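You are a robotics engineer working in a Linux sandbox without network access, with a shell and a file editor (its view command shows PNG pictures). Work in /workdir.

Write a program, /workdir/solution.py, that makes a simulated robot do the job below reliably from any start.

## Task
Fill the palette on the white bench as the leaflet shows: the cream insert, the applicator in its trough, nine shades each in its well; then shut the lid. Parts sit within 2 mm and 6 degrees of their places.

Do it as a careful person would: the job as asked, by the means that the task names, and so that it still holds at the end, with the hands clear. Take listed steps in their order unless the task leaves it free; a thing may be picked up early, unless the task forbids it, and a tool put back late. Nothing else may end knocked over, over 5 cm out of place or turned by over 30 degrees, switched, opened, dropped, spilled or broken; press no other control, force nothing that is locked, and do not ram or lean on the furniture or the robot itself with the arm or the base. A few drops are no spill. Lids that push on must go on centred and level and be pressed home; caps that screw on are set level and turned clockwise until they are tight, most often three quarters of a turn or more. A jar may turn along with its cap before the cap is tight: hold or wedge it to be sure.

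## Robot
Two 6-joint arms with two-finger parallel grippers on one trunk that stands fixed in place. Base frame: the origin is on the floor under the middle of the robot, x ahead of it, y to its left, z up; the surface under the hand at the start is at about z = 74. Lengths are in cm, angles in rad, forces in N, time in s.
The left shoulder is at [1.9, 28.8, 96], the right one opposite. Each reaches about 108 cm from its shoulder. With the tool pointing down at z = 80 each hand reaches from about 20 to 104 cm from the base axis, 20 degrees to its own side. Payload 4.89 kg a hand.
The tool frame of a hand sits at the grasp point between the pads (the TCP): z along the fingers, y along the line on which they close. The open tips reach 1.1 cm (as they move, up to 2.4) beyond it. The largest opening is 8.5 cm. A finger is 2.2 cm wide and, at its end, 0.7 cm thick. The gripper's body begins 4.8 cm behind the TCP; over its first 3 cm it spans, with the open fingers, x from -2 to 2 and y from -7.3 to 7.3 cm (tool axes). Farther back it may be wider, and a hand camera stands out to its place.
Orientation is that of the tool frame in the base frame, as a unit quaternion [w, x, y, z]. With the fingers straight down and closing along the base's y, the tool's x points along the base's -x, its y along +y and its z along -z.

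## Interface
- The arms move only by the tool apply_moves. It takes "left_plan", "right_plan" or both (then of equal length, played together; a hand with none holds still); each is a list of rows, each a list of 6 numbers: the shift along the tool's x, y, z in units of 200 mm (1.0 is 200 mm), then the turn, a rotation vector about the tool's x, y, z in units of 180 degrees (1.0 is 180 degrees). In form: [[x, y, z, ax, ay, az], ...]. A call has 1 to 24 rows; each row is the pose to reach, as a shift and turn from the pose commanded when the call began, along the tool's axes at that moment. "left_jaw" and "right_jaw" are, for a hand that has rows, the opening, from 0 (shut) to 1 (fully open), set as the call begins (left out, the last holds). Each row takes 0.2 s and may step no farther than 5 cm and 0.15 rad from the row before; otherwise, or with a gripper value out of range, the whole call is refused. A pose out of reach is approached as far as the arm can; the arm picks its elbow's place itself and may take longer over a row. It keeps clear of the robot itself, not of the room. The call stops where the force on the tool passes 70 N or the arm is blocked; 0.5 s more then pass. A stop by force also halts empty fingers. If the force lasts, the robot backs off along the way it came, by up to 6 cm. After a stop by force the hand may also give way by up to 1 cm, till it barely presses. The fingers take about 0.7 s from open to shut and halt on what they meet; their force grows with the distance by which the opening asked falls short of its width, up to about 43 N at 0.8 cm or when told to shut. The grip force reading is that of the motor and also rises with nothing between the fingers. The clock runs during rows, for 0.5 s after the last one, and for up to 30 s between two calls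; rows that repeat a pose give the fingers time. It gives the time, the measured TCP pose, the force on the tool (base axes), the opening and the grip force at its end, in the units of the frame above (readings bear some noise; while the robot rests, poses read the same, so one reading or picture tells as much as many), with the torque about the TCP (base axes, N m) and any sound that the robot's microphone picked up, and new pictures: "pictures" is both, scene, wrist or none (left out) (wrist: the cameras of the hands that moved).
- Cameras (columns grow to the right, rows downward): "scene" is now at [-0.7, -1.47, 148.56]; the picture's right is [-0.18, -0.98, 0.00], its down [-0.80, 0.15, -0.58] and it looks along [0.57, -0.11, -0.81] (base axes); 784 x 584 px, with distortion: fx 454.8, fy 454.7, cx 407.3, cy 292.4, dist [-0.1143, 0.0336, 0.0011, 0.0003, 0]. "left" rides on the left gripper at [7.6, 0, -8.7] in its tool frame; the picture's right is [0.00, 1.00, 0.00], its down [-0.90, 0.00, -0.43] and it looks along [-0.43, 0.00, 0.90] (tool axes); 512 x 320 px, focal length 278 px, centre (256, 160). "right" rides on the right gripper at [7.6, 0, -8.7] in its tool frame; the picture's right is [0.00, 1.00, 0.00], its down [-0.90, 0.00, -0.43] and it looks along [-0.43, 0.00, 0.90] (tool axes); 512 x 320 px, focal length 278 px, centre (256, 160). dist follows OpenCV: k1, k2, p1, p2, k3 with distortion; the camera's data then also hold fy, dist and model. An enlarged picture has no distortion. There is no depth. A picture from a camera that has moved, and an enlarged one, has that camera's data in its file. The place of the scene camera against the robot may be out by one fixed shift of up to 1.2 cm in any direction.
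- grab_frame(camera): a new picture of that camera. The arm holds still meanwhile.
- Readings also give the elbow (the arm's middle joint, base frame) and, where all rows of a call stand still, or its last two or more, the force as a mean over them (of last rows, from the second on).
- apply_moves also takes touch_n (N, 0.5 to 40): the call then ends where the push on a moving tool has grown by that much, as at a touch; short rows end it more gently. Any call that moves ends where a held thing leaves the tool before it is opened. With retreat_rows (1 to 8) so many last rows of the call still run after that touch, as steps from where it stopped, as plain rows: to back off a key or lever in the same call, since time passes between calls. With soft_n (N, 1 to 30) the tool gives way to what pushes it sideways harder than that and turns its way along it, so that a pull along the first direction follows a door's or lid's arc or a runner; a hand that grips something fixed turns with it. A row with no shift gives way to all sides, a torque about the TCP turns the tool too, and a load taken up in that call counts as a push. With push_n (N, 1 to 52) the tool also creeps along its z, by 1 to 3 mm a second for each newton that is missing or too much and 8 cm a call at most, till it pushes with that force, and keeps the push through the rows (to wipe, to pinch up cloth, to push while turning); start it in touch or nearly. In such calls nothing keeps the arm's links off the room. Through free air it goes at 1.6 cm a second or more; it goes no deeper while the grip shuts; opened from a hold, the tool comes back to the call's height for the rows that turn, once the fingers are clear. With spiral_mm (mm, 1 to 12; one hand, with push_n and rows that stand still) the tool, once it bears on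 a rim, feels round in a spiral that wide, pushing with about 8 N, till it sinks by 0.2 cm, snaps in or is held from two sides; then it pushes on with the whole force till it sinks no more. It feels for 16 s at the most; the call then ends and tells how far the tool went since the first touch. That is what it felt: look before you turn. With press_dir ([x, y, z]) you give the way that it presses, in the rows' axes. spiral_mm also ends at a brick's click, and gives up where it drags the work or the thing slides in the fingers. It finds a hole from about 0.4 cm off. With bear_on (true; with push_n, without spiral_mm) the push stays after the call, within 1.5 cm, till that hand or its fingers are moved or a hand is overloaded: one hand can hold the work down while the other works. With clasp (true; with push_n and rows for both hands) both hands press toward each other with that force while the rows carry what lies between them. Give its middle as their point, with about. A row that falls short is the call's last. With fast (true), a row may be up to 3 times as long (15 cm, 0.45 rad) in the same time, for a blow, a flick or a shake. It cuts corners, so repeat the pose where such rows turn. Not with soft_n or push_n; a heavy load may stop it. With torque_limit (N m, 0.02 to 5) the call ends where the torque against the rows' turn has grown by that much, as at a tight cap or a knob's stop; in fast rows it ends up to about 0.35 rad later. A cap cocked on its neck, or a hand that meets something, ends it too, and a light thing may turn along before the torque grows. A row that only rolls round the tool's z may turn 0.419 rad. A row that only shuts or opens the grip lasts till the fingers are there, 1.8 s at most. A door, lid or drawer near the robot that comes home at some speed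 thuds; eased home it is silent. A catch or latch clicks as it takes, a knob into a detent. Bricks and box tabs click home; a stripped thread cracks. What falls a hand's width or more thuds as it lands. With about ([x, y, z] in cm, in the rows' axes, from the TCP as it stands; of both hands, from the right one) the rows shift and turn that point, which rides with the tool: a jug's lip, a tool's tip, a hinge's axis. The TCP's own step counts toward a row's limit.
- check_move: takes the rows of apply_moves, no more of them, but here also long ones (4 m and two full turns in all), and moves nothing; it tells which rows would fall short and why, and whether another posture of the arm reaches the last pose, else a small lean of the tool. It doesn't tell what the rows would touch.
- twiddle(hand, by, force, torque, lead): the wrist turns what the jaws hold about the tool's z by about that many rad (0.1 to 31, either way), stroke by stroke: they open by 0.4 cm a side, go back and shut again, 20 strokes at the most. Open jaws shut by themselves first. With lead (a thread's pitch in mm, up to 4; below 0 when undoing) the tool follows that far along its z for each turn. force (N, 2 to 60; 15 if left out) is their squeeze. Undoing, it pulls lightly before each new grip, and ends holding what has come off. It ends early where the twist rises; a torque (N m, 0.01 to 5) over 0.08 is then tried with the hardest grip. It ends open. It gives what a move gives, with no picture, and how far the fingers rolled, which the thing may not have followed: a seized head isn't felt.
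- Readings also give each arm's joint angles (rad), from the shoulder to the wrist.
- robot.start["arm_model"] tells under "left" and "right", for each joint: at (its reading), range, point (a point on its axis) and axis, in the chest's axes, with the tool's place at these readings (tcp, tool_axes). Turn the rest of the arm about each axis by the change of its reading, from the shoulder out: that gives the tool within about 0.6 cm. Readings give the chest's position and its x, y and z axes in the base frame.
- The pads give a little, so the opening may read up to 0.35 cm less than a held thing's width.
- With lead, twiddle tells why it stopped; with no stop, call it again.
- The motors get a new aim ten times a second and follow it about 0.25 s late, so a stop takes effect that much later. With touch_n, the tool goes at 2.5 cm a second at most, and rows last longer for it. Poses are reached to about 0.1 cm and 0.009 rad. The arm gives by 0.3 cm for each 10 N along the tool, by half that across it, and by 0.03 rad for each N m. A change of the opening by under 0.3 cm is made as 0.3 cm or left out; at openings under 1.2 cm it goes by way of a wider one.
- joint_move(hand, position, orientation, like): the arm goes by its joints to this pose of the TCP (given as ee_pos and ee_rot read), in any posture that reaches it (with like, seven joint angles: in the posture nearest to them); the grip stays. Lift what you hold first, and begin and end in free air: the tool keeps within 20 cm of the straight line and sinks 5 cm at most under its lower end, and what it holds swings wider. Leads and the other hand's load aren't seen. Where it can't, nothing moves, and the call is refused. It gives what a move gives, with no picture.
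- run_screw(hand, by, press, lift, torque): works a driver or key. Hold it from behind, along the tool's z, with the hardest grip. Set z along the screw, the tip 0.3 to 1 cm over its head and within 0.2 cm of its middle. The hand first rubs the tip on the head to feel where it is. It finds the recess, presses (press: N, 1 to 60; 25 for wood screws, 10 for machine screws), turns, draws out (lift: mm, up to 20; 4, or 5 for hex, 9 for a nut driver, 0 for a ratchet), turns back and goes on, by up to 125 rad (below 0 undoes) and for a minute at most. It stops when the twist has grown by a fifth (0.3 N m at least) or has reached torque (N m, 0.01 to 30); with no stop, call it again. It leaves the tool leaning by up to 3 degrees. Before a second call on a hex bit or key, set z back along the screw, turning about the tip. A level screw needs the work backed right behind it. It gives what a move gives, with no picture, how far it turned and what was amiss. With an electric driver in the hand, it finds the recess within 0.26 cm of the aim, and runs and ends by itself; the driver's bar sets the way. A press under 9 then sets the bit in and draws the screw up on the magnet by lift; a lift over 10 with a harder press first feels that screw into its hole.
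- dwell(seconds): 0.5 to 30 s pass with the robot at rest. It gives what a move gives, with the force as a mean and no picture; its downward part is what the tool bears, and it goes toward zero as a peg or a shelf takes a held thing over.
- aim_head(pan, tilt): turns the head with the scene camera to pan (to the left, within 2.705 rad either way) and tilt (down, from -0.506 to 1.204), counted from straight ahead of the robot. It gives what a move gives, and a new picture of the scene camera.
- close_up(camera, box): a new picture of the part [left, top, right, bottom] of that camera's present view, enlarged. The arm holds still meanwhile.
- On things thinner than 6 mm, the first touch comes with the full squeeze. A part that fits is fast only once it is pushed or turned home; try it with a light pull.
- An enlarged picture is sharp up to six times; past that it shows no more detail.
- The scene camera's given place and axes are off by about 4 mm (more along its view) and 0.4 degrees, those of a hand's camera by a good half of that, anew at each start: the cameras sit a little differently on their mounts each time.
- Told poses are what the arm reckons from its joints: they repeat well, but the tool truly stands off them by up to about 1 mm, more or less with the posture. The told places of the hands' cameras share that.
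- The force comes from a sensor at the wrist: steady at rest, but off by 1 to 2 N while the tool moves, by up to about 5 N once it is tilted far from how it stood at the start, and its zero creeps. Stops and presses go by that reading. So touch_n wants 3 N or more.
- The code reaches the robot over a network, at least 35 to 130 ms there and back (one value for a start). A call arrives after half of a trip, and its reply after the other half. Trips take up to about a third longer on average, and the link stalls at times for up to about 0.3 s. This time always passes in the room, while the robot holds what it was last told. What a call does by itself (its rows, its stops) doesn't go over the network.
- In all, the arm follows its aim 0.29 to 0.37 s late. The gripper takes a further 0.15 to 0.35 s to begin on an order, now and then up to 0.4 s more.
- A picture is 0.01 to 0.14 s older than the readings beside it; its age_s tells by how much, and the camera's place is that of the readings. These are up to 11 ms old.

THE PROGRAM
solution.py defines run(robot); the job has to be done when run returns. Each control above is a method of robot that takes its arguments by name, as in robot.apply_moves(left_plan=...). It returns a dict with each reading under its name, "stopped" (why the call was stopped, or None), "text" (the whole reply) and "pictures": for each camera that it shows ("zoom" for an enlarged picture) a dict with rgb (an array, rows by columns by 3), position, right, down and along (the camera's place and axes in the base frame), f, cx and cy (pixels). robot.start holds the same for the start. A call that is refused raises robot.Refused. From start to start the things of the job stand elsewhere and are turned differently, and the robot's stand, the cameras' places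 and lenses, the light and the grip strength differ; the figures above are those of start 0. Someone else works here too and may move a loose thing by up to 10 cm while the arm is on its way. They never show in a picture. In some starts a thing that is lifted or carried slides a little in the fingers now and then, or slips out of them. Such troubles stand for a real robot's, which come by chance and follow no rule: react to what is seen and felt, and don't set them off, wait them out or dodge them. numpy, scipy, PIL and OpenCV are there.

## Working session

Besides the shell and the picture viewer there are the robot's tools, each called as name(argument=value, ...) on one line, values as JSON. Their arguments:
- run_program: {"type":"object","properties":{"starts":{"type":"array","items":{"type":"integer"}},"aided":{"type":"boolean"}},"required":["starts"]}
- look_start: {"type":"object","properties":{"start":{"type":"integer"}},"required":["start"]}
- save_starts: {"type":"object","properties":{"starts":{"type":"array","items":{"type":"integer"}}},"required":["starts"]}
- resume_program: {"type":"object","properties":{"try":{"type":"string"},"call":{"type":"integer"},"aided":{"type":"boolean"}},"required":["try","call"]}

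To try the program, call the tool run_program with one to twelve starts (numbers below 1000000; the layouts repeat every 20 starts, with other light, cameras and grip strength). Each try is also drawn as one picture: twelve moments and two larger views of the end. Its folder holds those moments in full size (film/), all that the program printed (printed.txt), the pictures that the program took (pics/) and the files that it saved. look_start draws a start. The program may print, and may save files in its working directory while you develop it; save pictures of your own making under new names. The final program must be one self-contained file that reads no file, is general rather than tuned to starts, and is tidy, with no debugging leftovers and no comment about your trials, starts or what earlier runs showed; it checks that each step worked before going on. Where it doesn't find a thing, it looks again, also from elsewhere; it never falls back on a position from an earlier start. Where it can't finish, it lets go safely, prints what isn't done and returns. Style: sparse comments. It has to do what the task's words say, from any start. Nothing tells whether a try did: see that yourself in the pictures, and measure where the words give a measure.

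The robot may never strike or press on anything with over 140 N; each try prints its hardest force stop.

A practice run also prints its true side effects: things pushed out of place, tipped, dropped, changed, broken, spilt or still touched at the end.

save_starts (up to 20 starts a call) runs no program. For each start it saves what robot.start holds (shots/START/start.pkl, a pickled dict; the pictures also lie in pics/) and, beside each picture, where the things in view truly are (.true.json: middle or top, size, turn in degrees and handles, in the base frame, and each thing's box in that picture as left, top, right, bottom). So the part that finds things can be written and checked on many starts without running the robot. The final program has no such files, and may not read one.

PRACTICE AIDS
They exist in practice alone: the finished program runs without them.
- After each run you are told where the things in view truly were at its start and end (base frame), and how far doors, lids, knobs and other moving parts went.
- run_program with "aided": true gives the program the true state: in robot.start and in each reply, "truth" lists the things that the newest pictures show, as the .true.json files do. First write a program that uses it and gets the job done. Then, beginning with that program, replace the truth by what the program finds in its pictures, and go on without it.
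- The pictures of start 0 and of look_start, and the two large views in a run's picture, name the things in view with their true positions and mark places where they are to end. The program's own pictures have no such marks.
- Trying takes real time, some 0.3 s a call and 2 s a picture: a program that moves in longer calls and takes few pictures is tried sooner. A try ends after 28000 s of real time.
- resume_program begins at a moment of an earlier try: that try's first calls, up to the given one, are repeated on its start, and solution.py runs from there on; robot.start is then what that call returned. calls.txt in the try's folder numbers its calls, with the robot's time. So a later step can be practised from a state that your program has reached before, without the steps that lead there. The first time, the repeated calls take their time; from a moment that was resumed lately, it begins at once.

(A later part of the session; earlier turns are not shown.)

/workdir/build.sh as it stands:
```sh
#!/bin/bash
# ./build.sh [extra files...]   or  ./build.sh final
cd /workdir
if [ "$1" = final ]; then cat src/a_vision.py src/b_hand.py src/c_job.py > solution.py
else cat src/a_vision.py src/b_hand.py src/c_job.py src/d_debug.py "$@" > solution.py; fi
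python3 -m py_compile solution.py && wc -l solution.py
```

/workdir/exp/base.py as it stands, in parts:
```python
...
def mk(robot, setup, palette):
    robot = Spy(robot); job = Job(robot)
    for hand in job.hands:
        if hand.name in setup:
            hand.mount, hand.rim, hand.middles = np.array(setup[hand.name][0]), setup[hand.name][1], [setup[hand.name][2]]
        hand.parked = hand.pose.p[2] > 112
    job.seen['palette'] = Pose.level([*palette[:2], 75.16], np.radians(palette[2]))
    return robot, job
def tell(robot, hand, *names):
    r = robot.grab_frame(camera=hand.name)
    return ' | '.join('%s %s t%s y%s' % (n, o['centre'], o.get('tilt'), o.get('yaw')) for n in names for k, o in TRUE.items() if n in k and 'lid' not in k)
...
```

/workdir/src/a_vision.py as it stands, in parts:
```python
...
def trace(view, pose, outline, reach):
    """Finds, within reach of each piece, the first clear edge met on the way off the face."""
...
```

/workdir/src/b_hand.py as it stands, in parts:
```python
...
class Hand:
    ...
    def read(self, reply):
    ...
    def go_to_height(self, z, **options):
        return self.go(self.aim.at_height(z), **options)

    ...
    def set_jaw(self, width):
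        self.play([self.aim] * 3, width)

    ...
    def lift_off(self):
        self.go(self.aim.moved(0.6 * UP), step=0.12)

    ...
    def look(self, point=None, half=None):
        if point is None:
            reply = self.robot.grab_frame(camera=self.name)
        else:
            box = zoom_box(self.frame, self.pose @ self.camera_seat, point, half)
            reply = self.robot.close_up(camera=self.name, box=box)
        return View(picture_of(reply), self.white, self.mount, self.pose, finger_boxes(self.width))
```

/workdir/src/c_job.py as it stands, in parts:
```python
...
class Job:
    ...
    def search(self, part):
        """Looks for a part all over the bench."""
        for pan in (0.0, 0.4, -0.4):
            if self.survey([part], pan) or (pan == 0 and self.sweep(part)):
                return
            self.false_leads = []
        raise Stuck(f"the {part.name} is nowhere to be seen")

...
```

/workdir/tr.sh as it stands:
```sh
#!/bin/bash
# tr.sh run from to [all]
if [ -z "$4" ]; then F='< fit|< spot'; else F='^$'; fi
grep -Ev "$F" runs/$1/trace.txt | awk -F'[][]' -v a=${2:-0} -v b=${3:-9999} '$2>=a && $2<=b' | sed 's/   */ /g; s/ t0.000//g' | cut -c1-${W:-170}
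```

```bash
cd /workdir && grep -n 'fill.*lilac' runs/033_start101/trace.txt; W=220 ./tr.sh 033_start101 345 400 all | grep -v '< spot' | head -80
```

```text
489:[328] > fill  lilac False
[351] settle 7 [-0.019 -0.02 -0.059 0. 0. -0.004]
[352] < fit (V102) <45.30 -2.07 76.01 y6.8 t0.011> (0.05 0.06 0.01 0.00 0.01 0.02) 0.20 -> (<45.32 -2.11 76.01 y6.9 t0.012> 1.00)
[352] < in_hand left V102 lilac <0.02 -0.05 -1.72 y-0.2 t0.011> -> <0.02 -0.05 -1.72 y-0.1 t0.012>
[352] TRUE held lilac [-0.077 0.03 -1.755] tilt 0 est <0.02 -0.05 -1.72 y-0.1 t0.012>
[352] < fit (V102) <42.30 -5.86 75.00 y-173.4> (0.15 0.15 0.01 0.00 0.00 0.01) -> (<42.31 -5.88 75.00 y-173.4> 1.00)
[352] < find_place left V102 lilac -> <45.29 -2.11 75.05 y-173.4>
[358] settle 6 [-0.004 -0.015 -0.029 0. 0. 0.003]
[359] < fit (V103) <45.29 -2.10 75.98 y6.5 t0.012> (0.05 0.06 0.01 0.00 0.01 0.02) 0.20 -> (<45.27 -2.11 75.98 y6.5 t0.012> 1.00)
[359] < in_hand left V103 lilac <0.02 -0.05 -1.72 y-0.1 t0.012> -> <-0.00 -0.05 -1.72 y-0.1 t0.012>
[359] TRUE held lilac [-0.065 -0.043 -1.725] tilt 0 est <-0.00 -0.05 -1.72 y-0.1 t0.012>
[359] < fit (V103) <42.31 -5.88 75.00 y-173.4> (0.15 0.15 0.01 0.00 0.00 0.01) -> (<42.25 -5.85 75.00 y-173.8> 1.00)
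[359] < find_place left V103 lilac -> <45.27 -2.10 75.05 y-173.8>
[360] jaw 2.68 -> 2.69 0.20 lift -0.30 <45.26 -2.05 77.69 y6.5>
[360] < put_in left lilac <-0.02 -0.05 -1.72 y-0.0 t0.002> -> None
[361] jaw 3.40 -> 3.36 0.10 lift 0.00 <45.26 -2.05 77.70 y6.5>
[369] < fit (V104) <42.25 -5.85 75.00 y-173.8> (0.15 0.15 0.01 0.00 0.00 0.01) -> (<42.30 -5.61 75.00 y-173.4> 0.93)
[369] < find_place left V104 lilac -> <45.29 -1.84 75.05 y-173.4>
[369] < fit (V105) <42.25 -5.85 75.00 y-173.8> (0.15 0.15 0.01 0.00 0.00 0.01) -> (<42.34 -5.59 75.00 y-173.4> 0.93)
[369] < find_place left V105 lilac -> <45.33 -1.83 75.05 y-173.4>
[369] < fit (V106) <42.25 -5.85 75.00 y-173.8> (0.15 0.15 0.01 0.00 0.00 0.01) -> (<42.33 -5.62 75.00 y-173.3> 0.93)
[369] < find_place left V106 lilac -> <45.31 -1.85 75.05 y-173.3>
[369] < fit (V104 V105 V106) <45.31 -1.84 75.05 y-173.4> (0.20 0.20 0.30 0.10 0.10 0.05) 0.20 0.01 -> (<45.34 -2.02 75.20 y-176.8 t0.142> 0.98)
[369] < measure lilac (V104 V105 V106) (<45.31 -1.84 75.05 y-173.4>) (0.20 0.20 0.30 0.10 0.10 0.05) 0.20 0.01 -> (None 0.00)
[369] < measure lilac (V104 V105 V106) () (0.30 0.30 0.60 0.20 0.20 0.10) 0.30 0.01 -> (None 0.00)
[369] < check left lilac (V104 V105 V106) -> None
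[369] > locate left lilac 0.11 True
[375] < measure lilac (V107 V108 V109) () -> (None 0.00)
[375] < locate -> ()
[375] > look_around left lilac [45.244 -2.105 75.18 ]
[384] < look_around -> False
[384] > search lilac
[384] > survey (lilac) 0.00
[389] > lies_there lilac <78.20 -20.50 75.40 y67.5>
[395] < lies_there -> False
[395] > lies_there lilac <74.80 -30.10 75.40 y75.0>
```

```bash
cd /workdir && W=220 ./tr.sh 033_start101 320 351 all | grep -v '< spot' | grep -E 'find_place|TRUE|feel|check|jaw' ; cat vw.py ov.py; python3 vw.py 033_start101 3 0.7 101 102 103 104 105 106
```

```text
[320] jaw 3.40 -> 3.39 0.10 lift 1.60 <38.75 -6.13 77.71 y5.8 t0.007>
[328] < find_place right V95 marigold -> <38.82 -6.17 75.07 y-173.6>
[328] < find_place right V96 marigold -> <38.79 -6.15 75.07 y-173.7>
[328] < find_place right V97 marigold -> <38.80 -6.16 75.07 y-173.8>
[328] < check right marigold (V95 V96 V97) -> <38.88 -6.22 75.11 y-173.3 t0.012>
[336] < feel_to left <50.45 30.26 77.32 y-4.5> -> False
[337] jaw 2.20 -> 2.56 18.80 lift -0.20 <50.48 30.31 77.35 y-4.8 t0.002>
[340] TRUE held lilac [-0.024 -0.041 -1.705] tilt 0 est <0.02 -0.05 -1.72 y-0.2 t0.011>
[340] < find_place left V100 lilac -> <45.29 -2.09 75.05 y-173.4>
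[344] < feel_to left <45.28 -2.06 77.67 y6.9 t0.001> 0.15 -> False
import sys, pickle, cv2, numpy as np
from PIL import Image, ImageDraw
def show(run, ids, out='/tmp/v.png', cols=3, scale=1.0):
    L = pickle.load(open(f'{run}/views.pkl','rb'))
    ims=[]
    for i in ids:
        im=Image.fromarray(cv2.imdecode(L[i]['pic']['rgb'],1))
        k=512*scale/im.width
        im=im.resize((int(im.width*k),int(im.height*k)),Image.LANCZOS)
        ImageDraw.Draw(im).text((3,3),f'V{i}',fill=(0,255,0)); ims.append(im)
    w=max(i.width for i in ims); h=max(i.height for i in ims)
    W=Image.new('RGB',(w*cols,h*((len(ims)+cols-1)//cols)))
    for k,i in enumerate(ims): W.paste(i,((k%cols)*w,(k//cols)*h))
    W.save(out)
if __name__=='__main__':
    import glob
    run=glob.glob('runs/'+sys.argv[1]+'*')[0] if '_' not in sys.argv[1] else 'runs/'+sys.argv[1]
    show(run,[int(a) for a in sys.argv[4:]],cols=int(sys.argv[2]),scale=float(sys.argv[3]))
import pickle, cv2, numpy as np, glob, sys
src=''.join(open('/workdir/src/'+f).read() for f in ('a_vision.py','b_hand.py','c_job.py'))
exec(src, globals())
np.set_printoptions(suppress=True, linewidth=200, precision=3)
def P(x,y,z,yaw): return Pose.level([x,y,z],np.radians(yaw))
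def fmt(v): return '<%.2f %.2f %.2f y%.1f t%.3f>' % (*v.p, np.degrees(v.yaw), v.tilt)
_c={}
def getview(run,i):
    if run not in _c: _c[run]=pickle.load(open(glob.glob('/workdir/runs/'+run+'*')[0]+'/views.pkl','rb'))
    d=_c[run][i]; pic=dict(d['pic'],rgb=cv2.imdecode(d['pic']['rgb'],1))
    v=View(pic,d['white'],d['mount'],Pose(*d['tool']) if d['tool'] else None,d['boxes']); v.rgb=pic['rgb']; return v
def draw(view,poses,outline,traces=(),k=2,gain=1.0):
    im=cv2.resize(np.clip(view.rgb*gain,0,255).astype(np.uint8),None,fx=k,fy=k,interpolation=cv2.INTER_CUBIC)
    for pose,col in zip(poses,[(0,255,0),(0,255,255),(255,0,255)]):
        for p in view.pixels(pose(outline.points[:,::4].reshape(-1,3))):
            cv2.circle(im,tuple(int(round(x)) for x in (p+.5)*k-.5),1,col,-1)
    for t in traces:
        for p in t.pixels: cv2.drawMarker(im,tuple(int(round(x)) for x in (p+.5)*k-.5),(255,255,255),cv2.MARKER_TILTED_CROSS,7)
    return im
def save(ims,cols=2,out='/tmp/v.png'):
    h=max(i.shape[0] for i in ims); w=max(i.shape[1] for i in ims)
    W=np.zeros((h*((len(ims)+cols-1)//cols),w*cols,3),np.uint8)
    for k,i in enumerate(ims): W[k//cols*h:k//cols*h+i.shape[0],k%cols*w:k%cols*w+i.shape[1]]=i
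    cv2.imwrite(out,W[...,::-1])
BY={p.name:p for p in PANS+[INSERT,APPLICATOR,PALETTE]}
```

View /tmp/v.png

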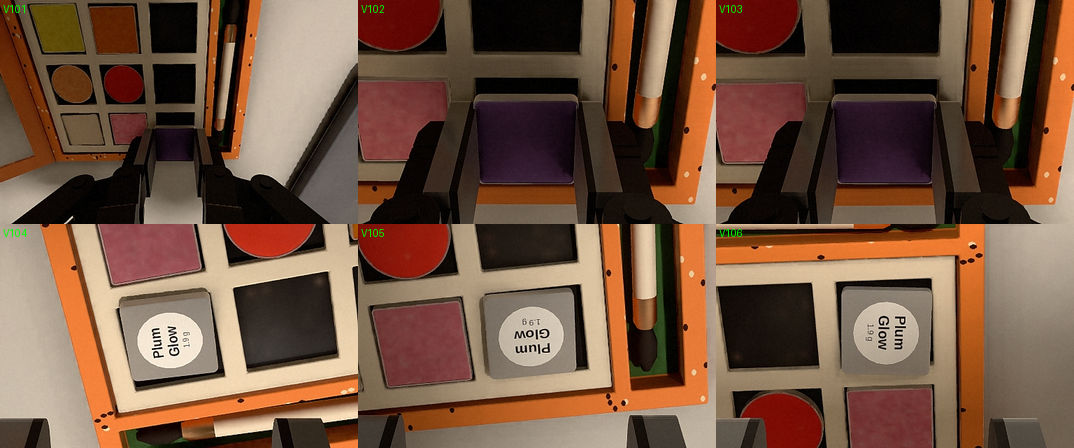

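```bash
cd /workdir && ls -la exp; cat exp/base.py; head -30 exp/e5.py; sed -n 355,366p runs/033_start101/calls.txt | cut -c1-260
```

```text
total 40
drwxr-xr-x  2 agent agent 4096 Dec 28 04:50 .
drwxr-xr-x 12 agent agent 4096 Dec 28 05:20 ..
-rw-r--r--  1 agent agent 1218 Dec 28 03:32 base.py
-rw-r--r--  1 agent agent 1115 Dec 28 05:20 drop.py
-rw-r--r--  1 agent agent  789 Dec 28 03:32 e1.py
-rw-r--r--  1 agent agent 1258 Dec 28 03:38 e2.py
-rw-r--r--  1 agent agent  951 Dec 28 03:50 e3.py
-rw-r--r--  1 agent agent 1302 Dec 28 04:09 e4.py
-rw-r--r--  1 agent agent  771 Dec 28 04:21 e5.py
-rw-r--r--  1 agent agent 1369 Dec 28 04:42 e6.py

# ======== experiment scaffolding
def mk(robot, setup, palette):
    robot = Spy(robot); job = Job(robot)
    for hand in job.hands:
        if hand.name in setup:
            hand.mount, hand.rim, hand.middles = np.array(setup[hand.name][0]), setup[hand.name][1], [setup[hand.name][2]]
        hand.parked = hand.pose.p[2] > 112
    job.seen['palette'] = Pose.level([*palette[:2], 75.16], np.radians(palette[2]))
    return robot, job
def tell(robot, hand, *names):
    r = robot.grab_frame(camera=hand.name)
    return ' | '.join('%s %s t%s y%s' % (n, o['centre'], o.get('tilt'), o.get('yaw')) for n in names for k, o in TRUE.items() if n in k and 'lid' not in k)
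S14 = dict(left=([0.062, -0.304, -0.004, -0.001, -0.003, 0.002], 75.16, 0.0), right=([-0.057, 0.112, -0.2, -0.007, 0.003, 0.001], 75.19, 0.12))
BY = {p.name: p for p in PANS + [INSERT, APPLICATOR, PALETTE]}
def P(x, y, z, yaw): return Pose.level([x, y, z], np.radians(yaw))
_rd = Hand.read
def _read(self, reply):
    _rd(self, reply); self.force = reply[self.name + '_contact_force']
Hand.read = _read
def run(robot):
    try: experiment(robot)
    except Exception: print(traceback.format_exc()[-900:])
    pickle.dump(LOG, open('views.pkl', 'wb'))
def experiment(robot):
    robot, job = mk(robot, S14, (38.51, -11.56, -160.5))
    hand = job.hands[0]; part = BY['ivory']
    sj = hand.set_jaw
    def jaw(w):
        print('before', hand.pose.p, 'tips %.2f' % hand.tips, tell(robot, hand, 'ivory', 'papaya')); hand.look(hand.pose([0,0,-2.4]), 2.2)
        sj(w)
        print('jaw', hand.width, hand.grip, 'tips %.2f' % hand.tips, hand.force, tell(robot, hand, 'ivory', 'papaya'))
    hand.set_jaw = jaw
    for k in range(3):
        views = job.inspect(hand, part, 3.3); pose = job.check(hand, part, views); place = job.place_of(hand, part)
        print('check', _f(pose), _f(place), tell(robot, hand, 'applicator'))
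        if job.is_seated(hand, part, pose): break
        job.shove_home(hand, part, pose, place)
355 646.6 s apply_moves
356 648.4 s apply_moves
357 650.1 s apply_moves
358 651.9 s apply_moves
359 652.0 s close_up
360 654.2 s apply_moves
361 655.9 s apply_moves
362 657.7 s apply_moves
363 659.2 s apply_moves
364 663.0 s apply_moves
365 663.1 s close_up
366 667.0 s apply_moves
```

```bash
cd /workdir && cat > exp/e7.py <<'EOF'
def experiment(robot):
    robot, job = mk(robot, {}, (42.25, -4.8, -173.5))
    hand = job.hands[0]
    def show(tag):
        hand.look(hand.pose([0, 0, -2.4]), 2.6)
        print(tag, hand.width, hand.grip, hand.pose.p, 'tips %.2f' % hand.tips, hand.force, tell(robot, hand, 'lilac', 'papaya'))
    show('start')
    hand.set_jaw(2.68); show('2.68')
    hand.set_jaw(3.4); show('3.4')
    hand.lift_off(); show('lift')
    hand.go_to_height(80); show('up')
EOF
./build.sh exp/base.py exp/e7.py
```

```text
1582 solution.py
```

resume_program(try="033_start101", call=359, aided=true)

```text
start 101: the program ran to its end; ended at 660 s after 16 calls; force stops 0; side effects: none; picture: runs/034_start101/film.png
truly, at the start (base frame, cm): papaya palette middle [42.5, -9.0, 74.6], turned -174.0 degrees; nine well insert middle [56.2, -34.4, 75.4], turned -86.0 degrees; square ivory matte pan middle [44.3, 30.7, 75.5], turned -95.0 degrees; round peach metallic pan middle [46.8, -35.0, 75.5], turned -86.0 degrees; square lemon shimmer pan middle [40.4, -28.6, 75.5], turned -86.0 degrees; square pink metallic pan middle [49.2, 16.7, 75.5], turned -95.0 degrees; round coral red matte pan middle [43.8, 23.9, 75.5], turned -95.0 degrees; square marigold satin pan middle [41.3, -42.2, 75.5], turned -86.0 degrees; square lilac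 matte pan middle [50.3, 30.2, 75.5], turned -95.0 degrees; round berry glitter pan middle [46.4, -28.2, 75.5], turned -86.0 degrees; round cocoa satin pan middle [43.2, 17.2, 75.5], turned -95.0 degrees; sponge applicator middle [59.4, 22.7, 75.6], turned 175.0 degrees; square lagoon matte pan middle [47.2, -41.8, 75.5], turned -86.0 degrees; right eyeshadow tray middle [50.4, -34.7, 74.6], turned -86.0 degrees; leaflet middle [81.2, -17.5, 87.3], turned -98.0 degrees; round cobalt metallic pan middle [40.8, -35.4, 75.5], turned -86.0 degrees
truly, at the end (base frame, cm): papaya palette middle [42.1, -4.7, 74.6], turned -173.0 degrees; nine well insert middle [42.2, -5.8, 74.9], turned -173.0 degrees; square ivory matte pan middle [46.0, -8.8, 74.9], turned -82.0 degrees; round peach metallic pan middle [42.5, -9.1, 74.9], turned -139.0 degrees; square lemon shimmer pan middle [39.2, -9.5, 74.9], turned -173.0 degrees; square pink metallic pan middle [45.6, -5.4, 74.9], turned -83.0 degrees; round coral red matte pan middle [42.2, -5.8, 74.9], turned -84.0 degrees; square marigold satin pan middle [38.9, -6.3, 74.9], turned -83.0 degrees; square lilac matte pan middle [45.2, -2.1, 74.9], turned -83.0 degrees; round berry glitter pan middle [46.4, -28.2, 75.5], turned -86.0 degrees; round cocoa satin pan middle [43.3, 17.2, 75.5], turned -95.0 degrees; sponge applicator middle [41.5, 0.9, 74.7], turned 95.0 degrees; papaya palette lid middle [43.6, -17.6, 79.7], turned to 140.0 degrees (shut 0.0, open 140.0); square fern shimmer pan middle [49.9, 23.5, 75.5], turned -95.0 degrees; left eyeshadow tray middle [53.5, 23.2, 74.8], turned -95.0 degrees; right eyeshadow tray middle [50.4, -34.7, 74.6], turned -86.0 degrees
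truly, parts that move: papaya palette lid turns from 0 (shut) to 140 (open) degrees: 140 at the start, 140 to 140 on the way, 140 at the end
start 2.56 19.0 [45.29 -2.07 77.71] tips 75.32 [0.0, 0.3, -0.4] lilac [45.2, -2.1, 75.8] t0 y-84.0 | papaya [42.1, -4.7, 74.6] t0 y-173.0
2.68 2.69 0.0 [45.29 -2.07 77.71] tips 75.33 [0.0, 0.1, -0.2] lilac [45.2, -2.1, 74.9] t0 y-83.0 | papaya [42.1, -4.7, 74.6] t0 y-173.0
3.4 3.36 0.0 [45.29 -2.07 77.71] tips 75.40 [0.4, 0.3, -0.2] lilac [45.2, -2.1, 74.9] t0 y-83.0 | papaya [42.1, -4.7, 74.6] t0 y-173.0
lift 3.36 0.0 [45.27 -2.08 78.25] tips 75.94 [0.2, 0.1, -0.8] lilac [45.2, -2.1, 74.9] t0 y-83.0 | papaya [42.1, -4.7, 74.6] t0 y-173.0
up 3.36 0.1 [45.24 -2.06 79.96] tips 77.65 [0.2, 0.4, -0.6] lilac [45.2, -2.1, 74.9] t0 y-83.0 | papaya [42.1, -4.7, 74.6] t0 y-173.0
```

```bash
cd /workdir && W=200 ./tr.sh 033_start104 432 480 | grep -Ev 'find_place|< measure' | head -60
```

```text
[437] < check left coral (V101 V102 V103) -> <48.89 -8.67 75.16 y-89.5 t0.007>
[437] < is_seated left coral <48.89 -8.67 75.16 y-89.5 t0.007> -> True
[437] < fill -> None
[437] > fill marigold False
[438] > locate right marigold 0.13 False
[440] < locate -> (V104)
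[443] < on_perch right marigold V105 <48.33 -42.18 75.69 y8.6 t0.013> -> <48.32 -42.21 75.69 y8.6>
[445] < feel_to right <48.33 -42.25 77.38 y8.6> -> False
[446] jaw 2.20 -> 2.55 17.90 lift 0.60 <48.29 -42.25 77.42 y8.7 t0.006>
[446] < grip right marigold <48.32 -42.21 75.69 y8.6> <48.33 -42.25 77.38 y8.6> 0.24 -> <0.05 0.05 -1.73 y-0.0 t0.006>
[447] < route right <48.90 -12.19 79.03 y0.5> arr -> (<48.90 -12.19 79.03 y0.5>)
[449] < in_hand right V106 marigold <0.05 0.05 -1.73 y-0.0 t0.006> -> <0.03 0.04 -1.73 y-0.2 t0.017>
[449] TRUE held marigold [-0.05 0.021 -1.745] tilt 0 est <0.03 0.04 -1.73 y-0.2 t0.017>
[453] < feel_to right <48.88 -12.15 77.73 y-0.1> 0.15 -> False
[459] settle 6 [-0.008 0.017 0.05 0. 0. 0.003]
[460] < in_hand right V108 marigold <0.03 0.04 -1.73 y-0.2 t0.017> -> <0.05 0.05 -1.73 y-0.1 t0.021>
[460] TRUE held marigold [ 0.01 0.08 -1.805] tilt 0 est <0.05 0.05 -1.73 y-0.1 t0.021>
[461] jaw 2.68 -> 2.73 0.40 lift 3.30 <48.90 -12.21 77.77 y-0.2 t0.002>
[461] < put_in right marigold <0.05 0.05 -1.73 y-0.0 t0.006> -> None
[462] !! stopped in row 1 (right hand): the force on the tool passed its limit at 70 N (the readings are from after the
[462] jaw 3.40 -> 3.39 0.90 lift 0.20 <48.87 -12.20 77.75 y-0.2 t0.006>
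[470] < check right marigold (V109 V110 V111) -> <49.00 -12.54 75.31 y-0.9 t0.127>
[470] < is_seated right marigold <49.00 -12.54 75.31 y-0.9 t0.127> -> False
[470] > shove_home right marigold <49.00 -12.54 75.31 y-0.9 t0.127> <48.96 -12.15 75.11 y-90.2> 0.00
[479] settle 7 [ 0.013 0.042 -0.012 -0.006 -0. 0.002]
[480] < feel_to right <49.00 -12.22 77.73 y-0.3 t0.003> 0.10 -> False
```

```bash
cd /workdir && cat miss.py | head -40; cat rel.py | head -30
```

```text
import sys,glob,re,numpy as np,os
n=0
for run in sys.argv[1:]:
  for d in sorted(glob.glob('runs/'+run+'*')):
    if not os.path.exists(d+'/trace.txt'): continue
    st=None;held=None
    for l in open(d+'/trace.txt'):
        if m:=re.search(r'jaw \S+ -> (\S+) .* <(\S+) (\S+) (\S+) y(\S+)',l): jaw=[float(m[k]) for k in (2,3,4,5)]
        elif m:=re.search(r'TRUE held (\w+) \[ *(\S+) +(\S+) +(\S+) *\].*est <(\S+) (\S+)',l): held=[float(m[k]) for k in (2,3,4,5,6)]
        elif m:=re.search(r'< find_place +(\w+) V\d+ (\w+) -> <(\S+) (\S+) \S+ y(\S+)',l): pl=np.array([float(m[3]),float(m[4])]); pl0=pl if st is None else pl0
        elif m:=re.search(r'< put_in +(\w+) (\w+)',l): st=(m[1],m[2],jaw,held)
        elif st and (m:=re.search(r'< is_seated +\w+ \w+ <(\S+) (\S+) (\S+) y(\S+) t(\S+)> -> (\w+)',l)):
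            if st[1] not in('insert','applicator'):
                n+=1
                if m[6]=='False':
                    a=np.radians(st[2][3]); c,s=np.cos(a),np.sin(a); R=np.array([[c,s],[-s,c]])
                    e=R@(np.array([float(m[1]),float(m[2])])-pl)
                    print(d[5:],st[0],st[1],'off',e.round(2),'tilt',m[5],'z',m[3],'hand',st[2],'hand-place',(R@(np.array(st[2][:2])-pl0)).round(2),'held',st[3])
            st=None
print(n)
"""palette shift across each release: rel.py 015 016"""
import sys,glob,re,numpy as np,os
for run in sys.argv[1:]:
  for d in sorted(glob.glob('runs/'+run+'*')):
    if not os.path.exists(d+'/trace.txt'): continue
    last=None;out=[];post=None;jaw=None
    for l in open(d+'/trace.txt'):
        if m:=re.search(r'< find_place +(\w+) V\d+ (\w+) -> <(\S+) (\S+) \S+ y(\S+)',l):
            p=np.array([float(m[3]),float(m[4])])
            if post is None: last=(m[1],m[2],p)
            else: post.append(p)
        elif m:=re.search(r'jaw \S+ -> .* <(\S+) (\S+) (\S+) y(\S+)',l): jaw=np.radians(float(m[4])),float(m[3])
        elif '< put_in' in l: post=[]; yaw,z=jaw
        elif '< check' in l and post is not None:
            if post and last:
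                dd=np.mean(post,0)-last[2]; c,s=np.cos(yaw),np.sin(yaw)
                e=np.array([c*dd[0]+s*dd[1],-s*dd[0]+c*dd[1]])
                out.append('%s/%s %+.2f %+.2f%s'%(last[1][:4],last[0][0],*e,'*' if np.hypot(*e)>0.17 else ''))
            post=None
    print(d[5:],' | '.join(out))
```

```bash
cd /workdir && cat > t.py <<'EOF'
import sys,glob,re,numpy as np,os,collections
rows=[]
for d in sorted(glob.glob('runs/0[123]*')):
    if not os.path.exists(d+'/trace.txt'): continue
    g=None; T=open(d+'/trace.txt').read()
    if 'DROP' in T: continue
    for l in T.splitlines():
        if m:=re.search(r'< grip +(\w+) (\w+) .*-> <(\S+) (\S+) (\S+) y',l): g=(m[2],float(m[3]),float(m[5])); h=None
        elif m:=re.search(r'TRUE held (\w+) \[ *(\S+) +(\S+) +(\S+) *\] tilt (\S+)',l): h=[float(m[k]) for k in (2,4,5)]
        elif g and (m:=re.search(r'< put_in',l)):
            rows.append((d[5:],g[0],None if h is None else (round(h[0]-g[1],2),round(h[1]-g[2],2),h[2]))); g=None
n=collections.Counter('pan' if r[1] not in('insert','applicator') else r[1] for r in rows); print(n, len({r[0] for r in rows}))
for r in rows:
    if r[2] is None or abs(r[2][0])>0.25 or abs(r[2][1])>0.18 or r[2][2] not in (0,1,2,88,89,90) and r[1]!='applicator': print(r)
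EOF
python3 t.py; python3 miss.py 029 032 033
```

```text
Counter({'pan': 280, 'insert': 40, 'applicator': 37}) 37
('012_start0', 'insert', None)
('012_start0', 'applicator', None)
('012_start0', 'ivory', None)
('012_start0', 'ivory', None)
('012_start0', 'peach', None)
('012_start0', 'lemon', None)
('012_start0', 'pink', None)
('012_start0', 'coral', None)
('013_start0', 'insert', (-0.04, -0.03, 3.0))
('013_start1', 'lemon', (0.03, 0.38, 1.0))
('014_start9', 'insert', None)
('014_start9', 'insert', (0.07, 0.01, 5.0))
('021_start11', 'insert', None)
('029_start6', 'insert', None)
('029_start6', 'insert', (3.56, 0.05, 1.0))
('029_start6', 'lemon', (-0.03, 0.19, 0.0))
('033_start106', 'lemon', (-0.02, 0.1, 7.0))
('033_start108', 'peach', None)
029_start18 left ivory off [-0.   -0.19] tilt 0.123 z 75.22 hand [64.66, -7.67, 77.72, 43.7] hand-place [-0.06 -0.02] held [0.02, -0.037, -1.685, 0.05, 0.01]
029_start19 right marigold off [-0.07 -0.18] tilt 0.116 z 75.23 hand [51.74, -8.23, 77.68, 8.0] hand-place [-0.08 -0.11] held [0.061, 0.024, -1.675, 0.05, 0.11]
032_start10 right lemon off [-0.15  0.18] tilt 0.200 z 75.23 hand [47.56, -21.02, 77.37, 0.5] hand-place [ -8.12 -24.23] held [-0.122, -0.054, -1.685, -0.03, -0.0]
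032_start10 left cocoa off [-0.24  0.5 ] tilt 0.153 z 75.24 hand [45.37, 27.67, 77.27, 0.0] hand-place [-16.47  21.94] held [-0.083, -0.097, -1.635, 0.0, 0.01]
032_start15 right lemon off [-0.04 -0.17] tilt 0.117 z 75.29 hand [62.49, -3.72, 77.73, 28.2] hand-place [-0.03 -0.08] held [-0.126, -0.039, -1.735, 0.01, 0.06]
032_start7 right lemon off [-0.05 -0.25] tilt 0.113 z 75.24 hand [56.06, -7.46, 77.72, -30.4] hand-place [0.04 0.  ] held [-0.159, -0.029, -1.706, -0.03, 0.0]
033_start100 left ivory off [ 0.06 -0.5 ] tilt 0.142 z 75.28 hand [53.64, -8.32, 77.75, -36.8] hand-place [ 0.04 -0.05] held [-0.043, -0.052, -1.765, -0.02, 0.01]
033_start100 left lilac off [ 0.2 -0.1] tilt 0.145 z 75.30 hand [48.32, -4.23, 77.72, -36.4] hand-place [ 0.03 -0.07] held [-0.041, -0.027, -1.695, -0.0, 0.02]
033_start103 right marigold off [-0.09 -0.28] tilt 0.041 z 75.31 hand [53.48, -2.73, 77.75, -10.8] hand-place [ 0.03 -0.  ] held [-0.086, 0.029, -1.765, -0.05, 0.01]
033_start104 left ivory off [ 0.02 -1.07] tilt 0.189 z 75.37 hand [52.2, -5.42, 77.82, -0.2] hand-place [-0.03 -0.  ] held [0.001, 0.006, -1.795, 0.0, -0.01]
033_start104 right marigold off [ 0.05 -0.39] tilt 0.127 z 75.31 hand [48.9, -12.21, 77.77, -0.2] hand-place [-0.02 -0.1 ] held [0.01, 0.08, -1.805, 0.05, 0.05]
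033_start106 left ivory off [-0.06 -0.81] tilt 0.157 z 75.32 hand [54.76, 0.58, 77.67, 4.1] hand-place [0.01 0.01] held [-0.069, 0.021, -1.805, -0.02, -0.01]
033_start106 right lemon off [0.05 0.14] tilt 0.025 z 75.01 hand [55.07, -6.28, 77.75, 3.7] hand-place [ 0.02 -0.17] held [0.023, -0.058, -1.705, -0.02, 0.1]
033_start109 right lemon off [-0.1  -0.03] tilt 0.126 z 75.29 hand [56.93, -6.58, 77.67, -12.6] hand-place [-0.08 -0.12] held [-0.031, -0.03, -1.685, 0.05, 0.08]
188
```

```bash
cd /workdir && cat > t.py <<'EOF'
import sys,glob,re,numpy as np,os,collections
R=collections.defaultdict(list)
for run in ('029','031','032','033'):
  for d in sorted(glob.glob('runs/'+run+'*')):
    if not os.path.exists(d+'/trace.txt'): continue
    post=None; last=None; drop=False; out=[]
    for l in open(d+'/trace.txt'):
        if m:=re.search(r'< find_place +(\w+) V\d+ (\w+) -> <(\S+) (\S+) \S+ y(\S+)',l):
            p=np.array([float(m[3]),float(m[4])])
            if post is None: last=(m[1],m[2],p)
            else: post.append(p)
        elif 'DROP' in l: drop=True
        elif m:=re.search(r'< in_hand .*-> <(\S+) (\S+) ',l): held=np.array([float(m[1]),float(m[2])])
        elif m:=re.search(r'jaw \S+ -> (\S+) .* <(\S+) (\S+) (\S+) y([-\d.]+)',l): jaw=[float(m[k]) for k in (2,3,4,5,1)]
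        elif '< put_in' in l:
            post=None if drop else []; drop=False; J=jaw; H=held if 'held' in dir() else None
        elif post is not None and (m:=re.search(r'< check +(\w+) (\w+) .*-> <(\S+) (\S+) (\S+) y(\S+) t(\S+)>',l)):
            if post and last and m[2] not in('insert','applicator'):
                a=np.radians(J[3]); c,s=np.cos(a),np.sin(a); M=np.array([[c,s],[-s,c]])
                e=M@(np.array([float(m[3]),float(m[4])])-np.mean(post,0)); aim=M@(np.array(J[:2])-last[2])+H
                sq=m[2] in('ivory','lemon','pink','marigold','lilac')
                R[m[1],sq].append([*e,*aim,float(m[7])>0.035 or np.hypot(*e)>0.14,J[2],J[4]])
            post=None
np.set_printoptions(suppress=True,precision=3,linewidth=200)
for k,v in R.items():
    v=np.array(v); ok=v[:,4]==0
    print(k,len(v),'miss',(~ok).sum(),'seated mean',v[ok,:2].mean(0),'sd',v[ok,:2].std(0),'aim',v[ok,2:4].mean(0),v[ok,2:4].std(0),'z',v[ok,5].mean().round(3),'corr',np.corrcoef(v[ok,1],v[ok,3])[0,1].round(2))
    print(v[~ok])
EOF
python3 t.py
```

```text
('left', True) 70 miss 20 seated mean [-0.013  0.013] sd [0.036 0.045] aim [-0.008 -0.002] [0.021 0.018] z 77.679 corr 0.02
[[-0.003 -0.007  0.013 -0.005  1.    77.68   2.67 ]
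 [ 0.017  0.019  0.001 -0.02   1.    77.65   2.68 ]
 [-0.016 -0.22  -0.006 -0.005  1.    77.72   2.67 ]
 [ 0.02  -0.05  -0.01  -0.01   1.    77.61   2.67 ]
 [ 0.048  0.024 -0.01   0.01   1.    77.65   2.65 ]
 [-0.029 -0.054 -0.016 -0.048  1.    77.66   2.64 ]
 [-0.088 -0.004 -0.784 -0.151  1.    77.69   2.68 ]
 [ 0.029  0.009 -0.026  0.016  1.    77.64   2.67 ]
 [-0.013 -0.039  0.028 -0.029  1.    77.67   2.67 ]
 [-0.024  0.009  0.025 -0.056  1.    78.16   2.64 ]
 [-0.012  0.038  0.008 -0.016  1.    77.65   2.65 ]
 [ 0.072 -0.491  0.016 -0.038  1.    77.75   2.71 ]
 [ 0.181 -0.077  0.025 -0.048  1.    77.72   2.71 ]
 [-0.031 -0.055  0.007 -0.017  1.    77.65   2.69 ]
 [-0.037 -0.035 -0.011 -0.055  1.    77.66   2.72 ]
 [ 0.014 -1.06  -0.03  -0.01   1.    77.82   2.64 ]
 [ 0.004 -0.002 -0.001 -0.018  1.    77.62   2.64 ]
 [-0.048 -0.815 -0.009 -0.001  1.    77.67   2.66 ]
 [ 0.052  0.01   0.005 -0.006  1.    77.67   2.68 ]
 [-0.04  -0.036 -0.022  0.012  1.    77.67   2.69 ]]
('right', False) 48 miss 1 seated mean [-0.015  0.001] sd [0.038 0.052] aim [ 0.07  -0.073] [0.492 0.49 ] z 77.683 corr 0.24
[[ 0.025  0.04  -0.029  0.009  1.    77.67   2.69 ]]
('right', True) 48 miss 7 seated mean [-0.019 -0.   ] sd [0.042 0.046] aim [-0.005 -0.002] [0.02  0.025] z 77.71 corr 0.23
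[[-0.051 -0.171 -0.026 -0.     1.    77.68   2.68 ]
 [-0.051 -0.166 -0.024 -0.024  1.    77.73   2.68 ]
 [-0.042 -0.237  0.015  0.003  1.    77.72   2.73 ]
 [-0.07  -0.271 -0.019  0.006  1.    77.75   2.72 ]
 [ 0.041 -0.39   0.03  -0.05   1.    77.77   2.73 ]
 [ 0.08   0.145 -0.001 -0.072  1.    77.75   2.66 ]
 [-0.083 -0.056 -0.026 -0.039  1.    77.67   2.63 ]]
('left', False) 38 miss 0 seated mean [-0.013  0.001] sd [0.039 0.053] aim [ 0.002 -0.009] [0.032 0.024] z 77.667 corr 0.15
[]
```

```bash
cd /workdir && cat > t.py <<'EOF'
import sys,glob,re,numpy as np,os,collections
np.set_printoptions(suppress=True,precision=2,linewidth=200)
for run in sys.argv[1:]:
  for d in sorted(glob.glob('runs/'+run+'*')):
    if not os.path.exists(d+'/trace.txt'): continue
    pl=[]; out=[]
    for l in open(d+'/trace.txt'):
        if m:=re.search(r'< find_place +(\w+) V\d+ (\w+) -> <(\S+) (\S+) \S+ y([-\d.]+)',l):
            pl.append((m[2],np.array([float(m[3]),float(m[4])]),np.radians(float(m[5]))))
        elif m:=re.search(r'< check +(\w+) applicator .*-> <(\S+) (\S+) (\S+) y([-\d.]+)',l):
            if pl[-1][0]!='applicator': continue
            a=pl[-1][2]; c,s=np.cos(a),np.sin(a); M=np.array([[c,s],[-s,c]])
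            e=M@(np.array([float(m[2]),float(m[3])])-np.mean([p[1] for p in pl[-3:]],0))
            out.append('%+.2f,%+.2f'%tuple(e))
        elif '> roll_home' in l: out.append('R')
        elif 'END' in l: out.append('END '+re.search(r'appl (\S+)',l)[1])
    print(d[5:],*out)
EOF
cp t.py apl.py; python3 apl.py 029 033; W=200 ./tr.sh 033_start108 140 175 | grep -Ev 'find_place' | head -30
```

```text
029_start11 -0.12,-0.11 R -0.12,-0.11 R -0.12,-0.12 R -0.11,-0.11 R -0.12,-0.12 R -0.10,-0.11 END 0.17
029_start12 -0.06,+0.03 END 0.11
029_start14 +0.06,+0.00 END 0.11
029_start18 -0.03,+0.04 END 0.11
029_start19 -0.01,-0.02 END 0.09
029_start4 +0.01,+0.02 END 0.07
029_start5 -0.08,+0.02 END 0.09
029_start6 -0.05,+0.03 END 0.06
033_start100 -0.01,+0.02 +0.13,+0.39 R +0.14,+0.04 +0.14,+0.04 +0.15,+0.05 +0.15,+0.05 END 0.19
033_start101 +0.00,+0.00 END 0.10
033_start102 -0.02,-0.02 END 0.03
033_start103 -0.03,+0.12 END 0.01
033_start104 +0.03,+0.02 END 0.07
033_start105 -0.01,-0.01 END 0.04
033_start106 -0.03,-0.03 END 0.02
033_start107 +0.02,+0.02 END 0.08
033_start108 -0.01,+0.02 END 0.09
033_start109 +0.03,+0.22 R +0.02,+0.04 END 0.02
[140] jaw 2.68 -> 2.67 0.20 lift 0.50 <72.95 4.45 77.63 y-26.2 t0.003>
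[140] < put_in left ivory <0.02 0.10 -1.74 y0.0 t0.002> -> None
[141] jaw 3.40 -> 3.36 0.10 lift 0.40 <72.95 4.45 77.63 y-26.2 t0.003>
[149] < measure ivory (V43 V44 V45) (<73.00 4.47 75.00 y-115.8>) (0.20 0.20 0.30 0.10 0.10 0.05) 0.20 0.01 -> (<72.98 4.48 75.02 y-114.5 t0.013> 0.81)
[149] < check left ivory (V43 V44 V45) -> <72.98 4.48 75.02 y-114.5 t0.013>
[149] < is_seated left ivory <72.98 4.48 75.02 y-114.5 t0.013> -> True
[149] < fill -> None
[149] > fill peach False
[150] > locate right peach 0.00 False
[152] < locate -> (V46)
[155] < measure peach (V46 V47) (<64.26 -25.02 75.79 y-0.0 t0.001>) -> (<64.27 -25.03 75.73 y0.0 t0.003> 1.00)
[155] < on_perch right peach V47 <64.27 -25.03 75.73 y0.0 t0.003> -> <64.30 -25.04 75.67 y0.0>
[157] < feel_to right <64.30 -25.14 77.36 y0.0> -> False
[158] jaw 2.20 -> 2.55 5.30 lift 0.80 <64.33 -25.11 77.42 y0.3 t0.006>
[158] < grip right peach <64.30 -25.04 75.67 y0.0> <64.30 -25.14 77.36 y0.0> 0.24 -> <-0.03 0.10 -1.75 y-0.0 t0.006>
[159] < put_in right peach <-0.03 0.10 -1.75 y-0.0 t0.006> -> None
[160] jaw 3.40 -> 3.39 0.00 lift 0.40 <64.29 -25.10 78.98 y0.3 t0.006>
[160] > locate right peach 0.01 True
[167] < measure peach (V48 V49 V50) (<63.91 -25.12 74.52 y0.0> <63.90 -25.36 75.12 y0.0> <63.89 -25.61 75.72 y0.0> <63.91 -25.12 74.52 y0.0 t0.800> <63.90 -25.36 75.12 y0.0 t0.800> <63.89 -25.61 75.72
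[167] < locate -> (V48 V49 V50)
[170] < measure peach (V48 V49 V50 V51) (<63.94 -25.56 75.66 y-0.1 t0.009>) -> (<63.93 -25.56 75.68 y-0.1 t0.011> 0.98)
[170] < on_perch right peach V51 <63.93 -25.56 75.68 y-0.1 t0.011> -> <63.93 -25.56 75.67 y-0.1>
[172] < feel_to right <63.93 -25.66 77.36 y-0.1> -> False
[173] jaw 2.20 -> 2.55 18.70 lift 0.70 <63.95 -25.68 77.39 y0.3 t0.007>
[173] < grip right peach <63.93 -25.56 75.67 y-0.1> <63.93 -25.66 77.36 y-0.1> 0.24 -> <-0.01 0.10 -1.72 y-0.0 t0.007>
[174] < route right <71.49 1.32 79.01 y-25.8> arr -> (<67.45 -8.28 79.02 y0.2> <67.45 -8.28 79.02 y0.2> <71.49 1.32 79.01 y-25.8>)
```

```bash
cd /workdir && grep -n -E '> fill' runs/033_start106/trace.txt | head -7; W=170 ./tr.sh 033_start106 205 400 | grep -E 'check|shove|in_hand|TRUE|grip|jaw 2.68|fill' | head -60
```

```text
43:[12] > fill  insert False
94:[64] > fill  applicator False
166:[132] > fill  ivory False
285:[207] > fill  peach False
325:[238] > fill  lemon False
641:[446] > fill  pink False
681:[480] > fill  coral False
[207] < check right insert (V53 V54 V55) -> <51.45 -2.97 75.02 y-86.0 t0.003>
[207] < check right applicator (V53 V54 V55) -> <44.65 -3.42 74.69 y-86.3>
[207] < check right ivory (V53 V54 V55) -> <54.56 0.63 75.08 y-86.1 t0.003>
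[207] > fill peach False
[215] < grip right peach <45.31 -33.26 75.61 y0.0> <45.31 -33.39 77.30 y0.0> 0.24 -> <-0.01 0.13 -1.71 y-0.0 t0.004>
[218] < in_hand right V58 peach <-0.01 0.13 -1.71 y-0.0 t0.004> -> <0.01 0.12 -1.71 y-0.0 t0.008>
[218] TRUE held peach [ 0.074 0.058 -1.686] tilt 0 est <0.01 0.12 -1.71 y-0.0 t0.008>
[228] < in_hand right V60 peach <0.01 0.12 -1.71 y-0.0 t0.008> -> <-0.00 0.13 -1.71 y-0.0 t0.012>
[228] TRUE held peach [ 0.077 0.051 -1.685] tilt 0 est <-0.00 0.13 -1.71 y-0.0 t0.012>
[229] jaw 2.68 -> 2.66 0.10 lift 0.10 <54.83 -2.95 77.67 y4.1 t0.006>
[238] < check right peach (V61 V62 V63) -> <54.86 -2.76 75.07 y-85.9 t0.005>
[238] < fill -> None
[238] > fill lemon False
[246] < grip right lemon <38.75 -26.98 75.61 y4.9> <38.76 -27.11 77.30 y4.9> 0.24 -> <0.01 0.13 -1.75 y-0.0 t0.002>
[249] < in_hand right V66 lemon <0.01 0.13 -1.75 y-0.0 t0.002> -> <-0.01 0.12 -1.75 y0.2 t0.010>
[249] TRUE held lemon [ 0.086 -0.016 -1.685] tilt 0 est <-0.01 0.12 -1.75 y0.2 t0.010>
[259] < in_hand right V68 lemon <-0.01 0.12 -1.75 y0.2 t0.010> -> <-0.02 0.10 -1.75 y0.3 t0.015>
[259] TRUE held lemon [ 0.023 -0.058 -1.705] tilt 1 est <-0.02 0.10 -1.75 y0.3 t0.015>
[260] jaw 2.68 -> 2.66 0.00 lift 0.70 <55.07 -6.28 77.75 y3.7 t0.007>
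[269] < check right lemon (V69 V70 V71) -> <55.15 -6.00 75.01 y-86.3 t0.025>
[269] > shove_home right lemon <55.15 -6.00 75.01 y-86.3 t0.025> <55.08 -6.15 75.03 y-86.0> 0.00
[282] jaw 2.68 -> 2.74 0.50 lift 1.60 <55.19 -6.28 77.72 y4.1 t0.007>
[283] < shove_home -> None
[291] < check right lemon (V72 V73 V74) -> <55.16 -5.98 75.10 y-85.9 t0.065>
[291] > shove_home right lemon <55.16 -5.98 75.10 y-85.9 t0.065> <55.08 -6.13 75.03 y-86.0> 0.02
[306] jaw 2.68 -> 2.74 0.10 lift -0.20 <54.91 -6.00 77.52 y-85.5 t0.008>
[307] < shove_home -> None
[315] < check right lemon (V75 V76 V77) -> <55.02 -6.54 75.23 y3.7 t0.124>
[315] > shove_home right lemon <55.02 -6.54 75.23 y3.7 t0.124> <55.06 -6.14 75.03 y-86.0> 0.04
[333] jaw 2.68 -> 2.74 0.30 lift 2.50 <55.10 -6.33 77.54 y4.1 t0.004>
[334] < shove_home -> None
[342] < check right lemon (V78 V79 V80) -> <54.94 -6.05 75.25 y5.9 t0.125>
[342] > shove_home right lemon <54.94 -6.05 75.25 y5.9 t0.125> <54.97 -5.66 75.03 y-84.1> 0.06
[360] jaw 2.68 -> 2.66 0.60 lift 2.00 <54.89 -5.79 77.55 y6.0 t0.002>
[361] < shove_home -> None
[369] < check right lemon (V81 V82 V83) -> <54.87 -5.07 75.11 y-84.2 t0.194>
[369] > shove_home right lemon <54.87 -5.07 75.11 y-84.2 t0.194> <54.95 -5.18 75.03 y-83.8> 0.08
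[382] jaw 2.68 -> 2.66 0.70 lift 4.70 <54.91 -5.28 77.69 y6.3 t0.002>
[383] < shove_home -> None
[391] < check right lemon (V84 V85 V86) -> <55.10 -4.95 75.13 y-83.7 t0.104>
```

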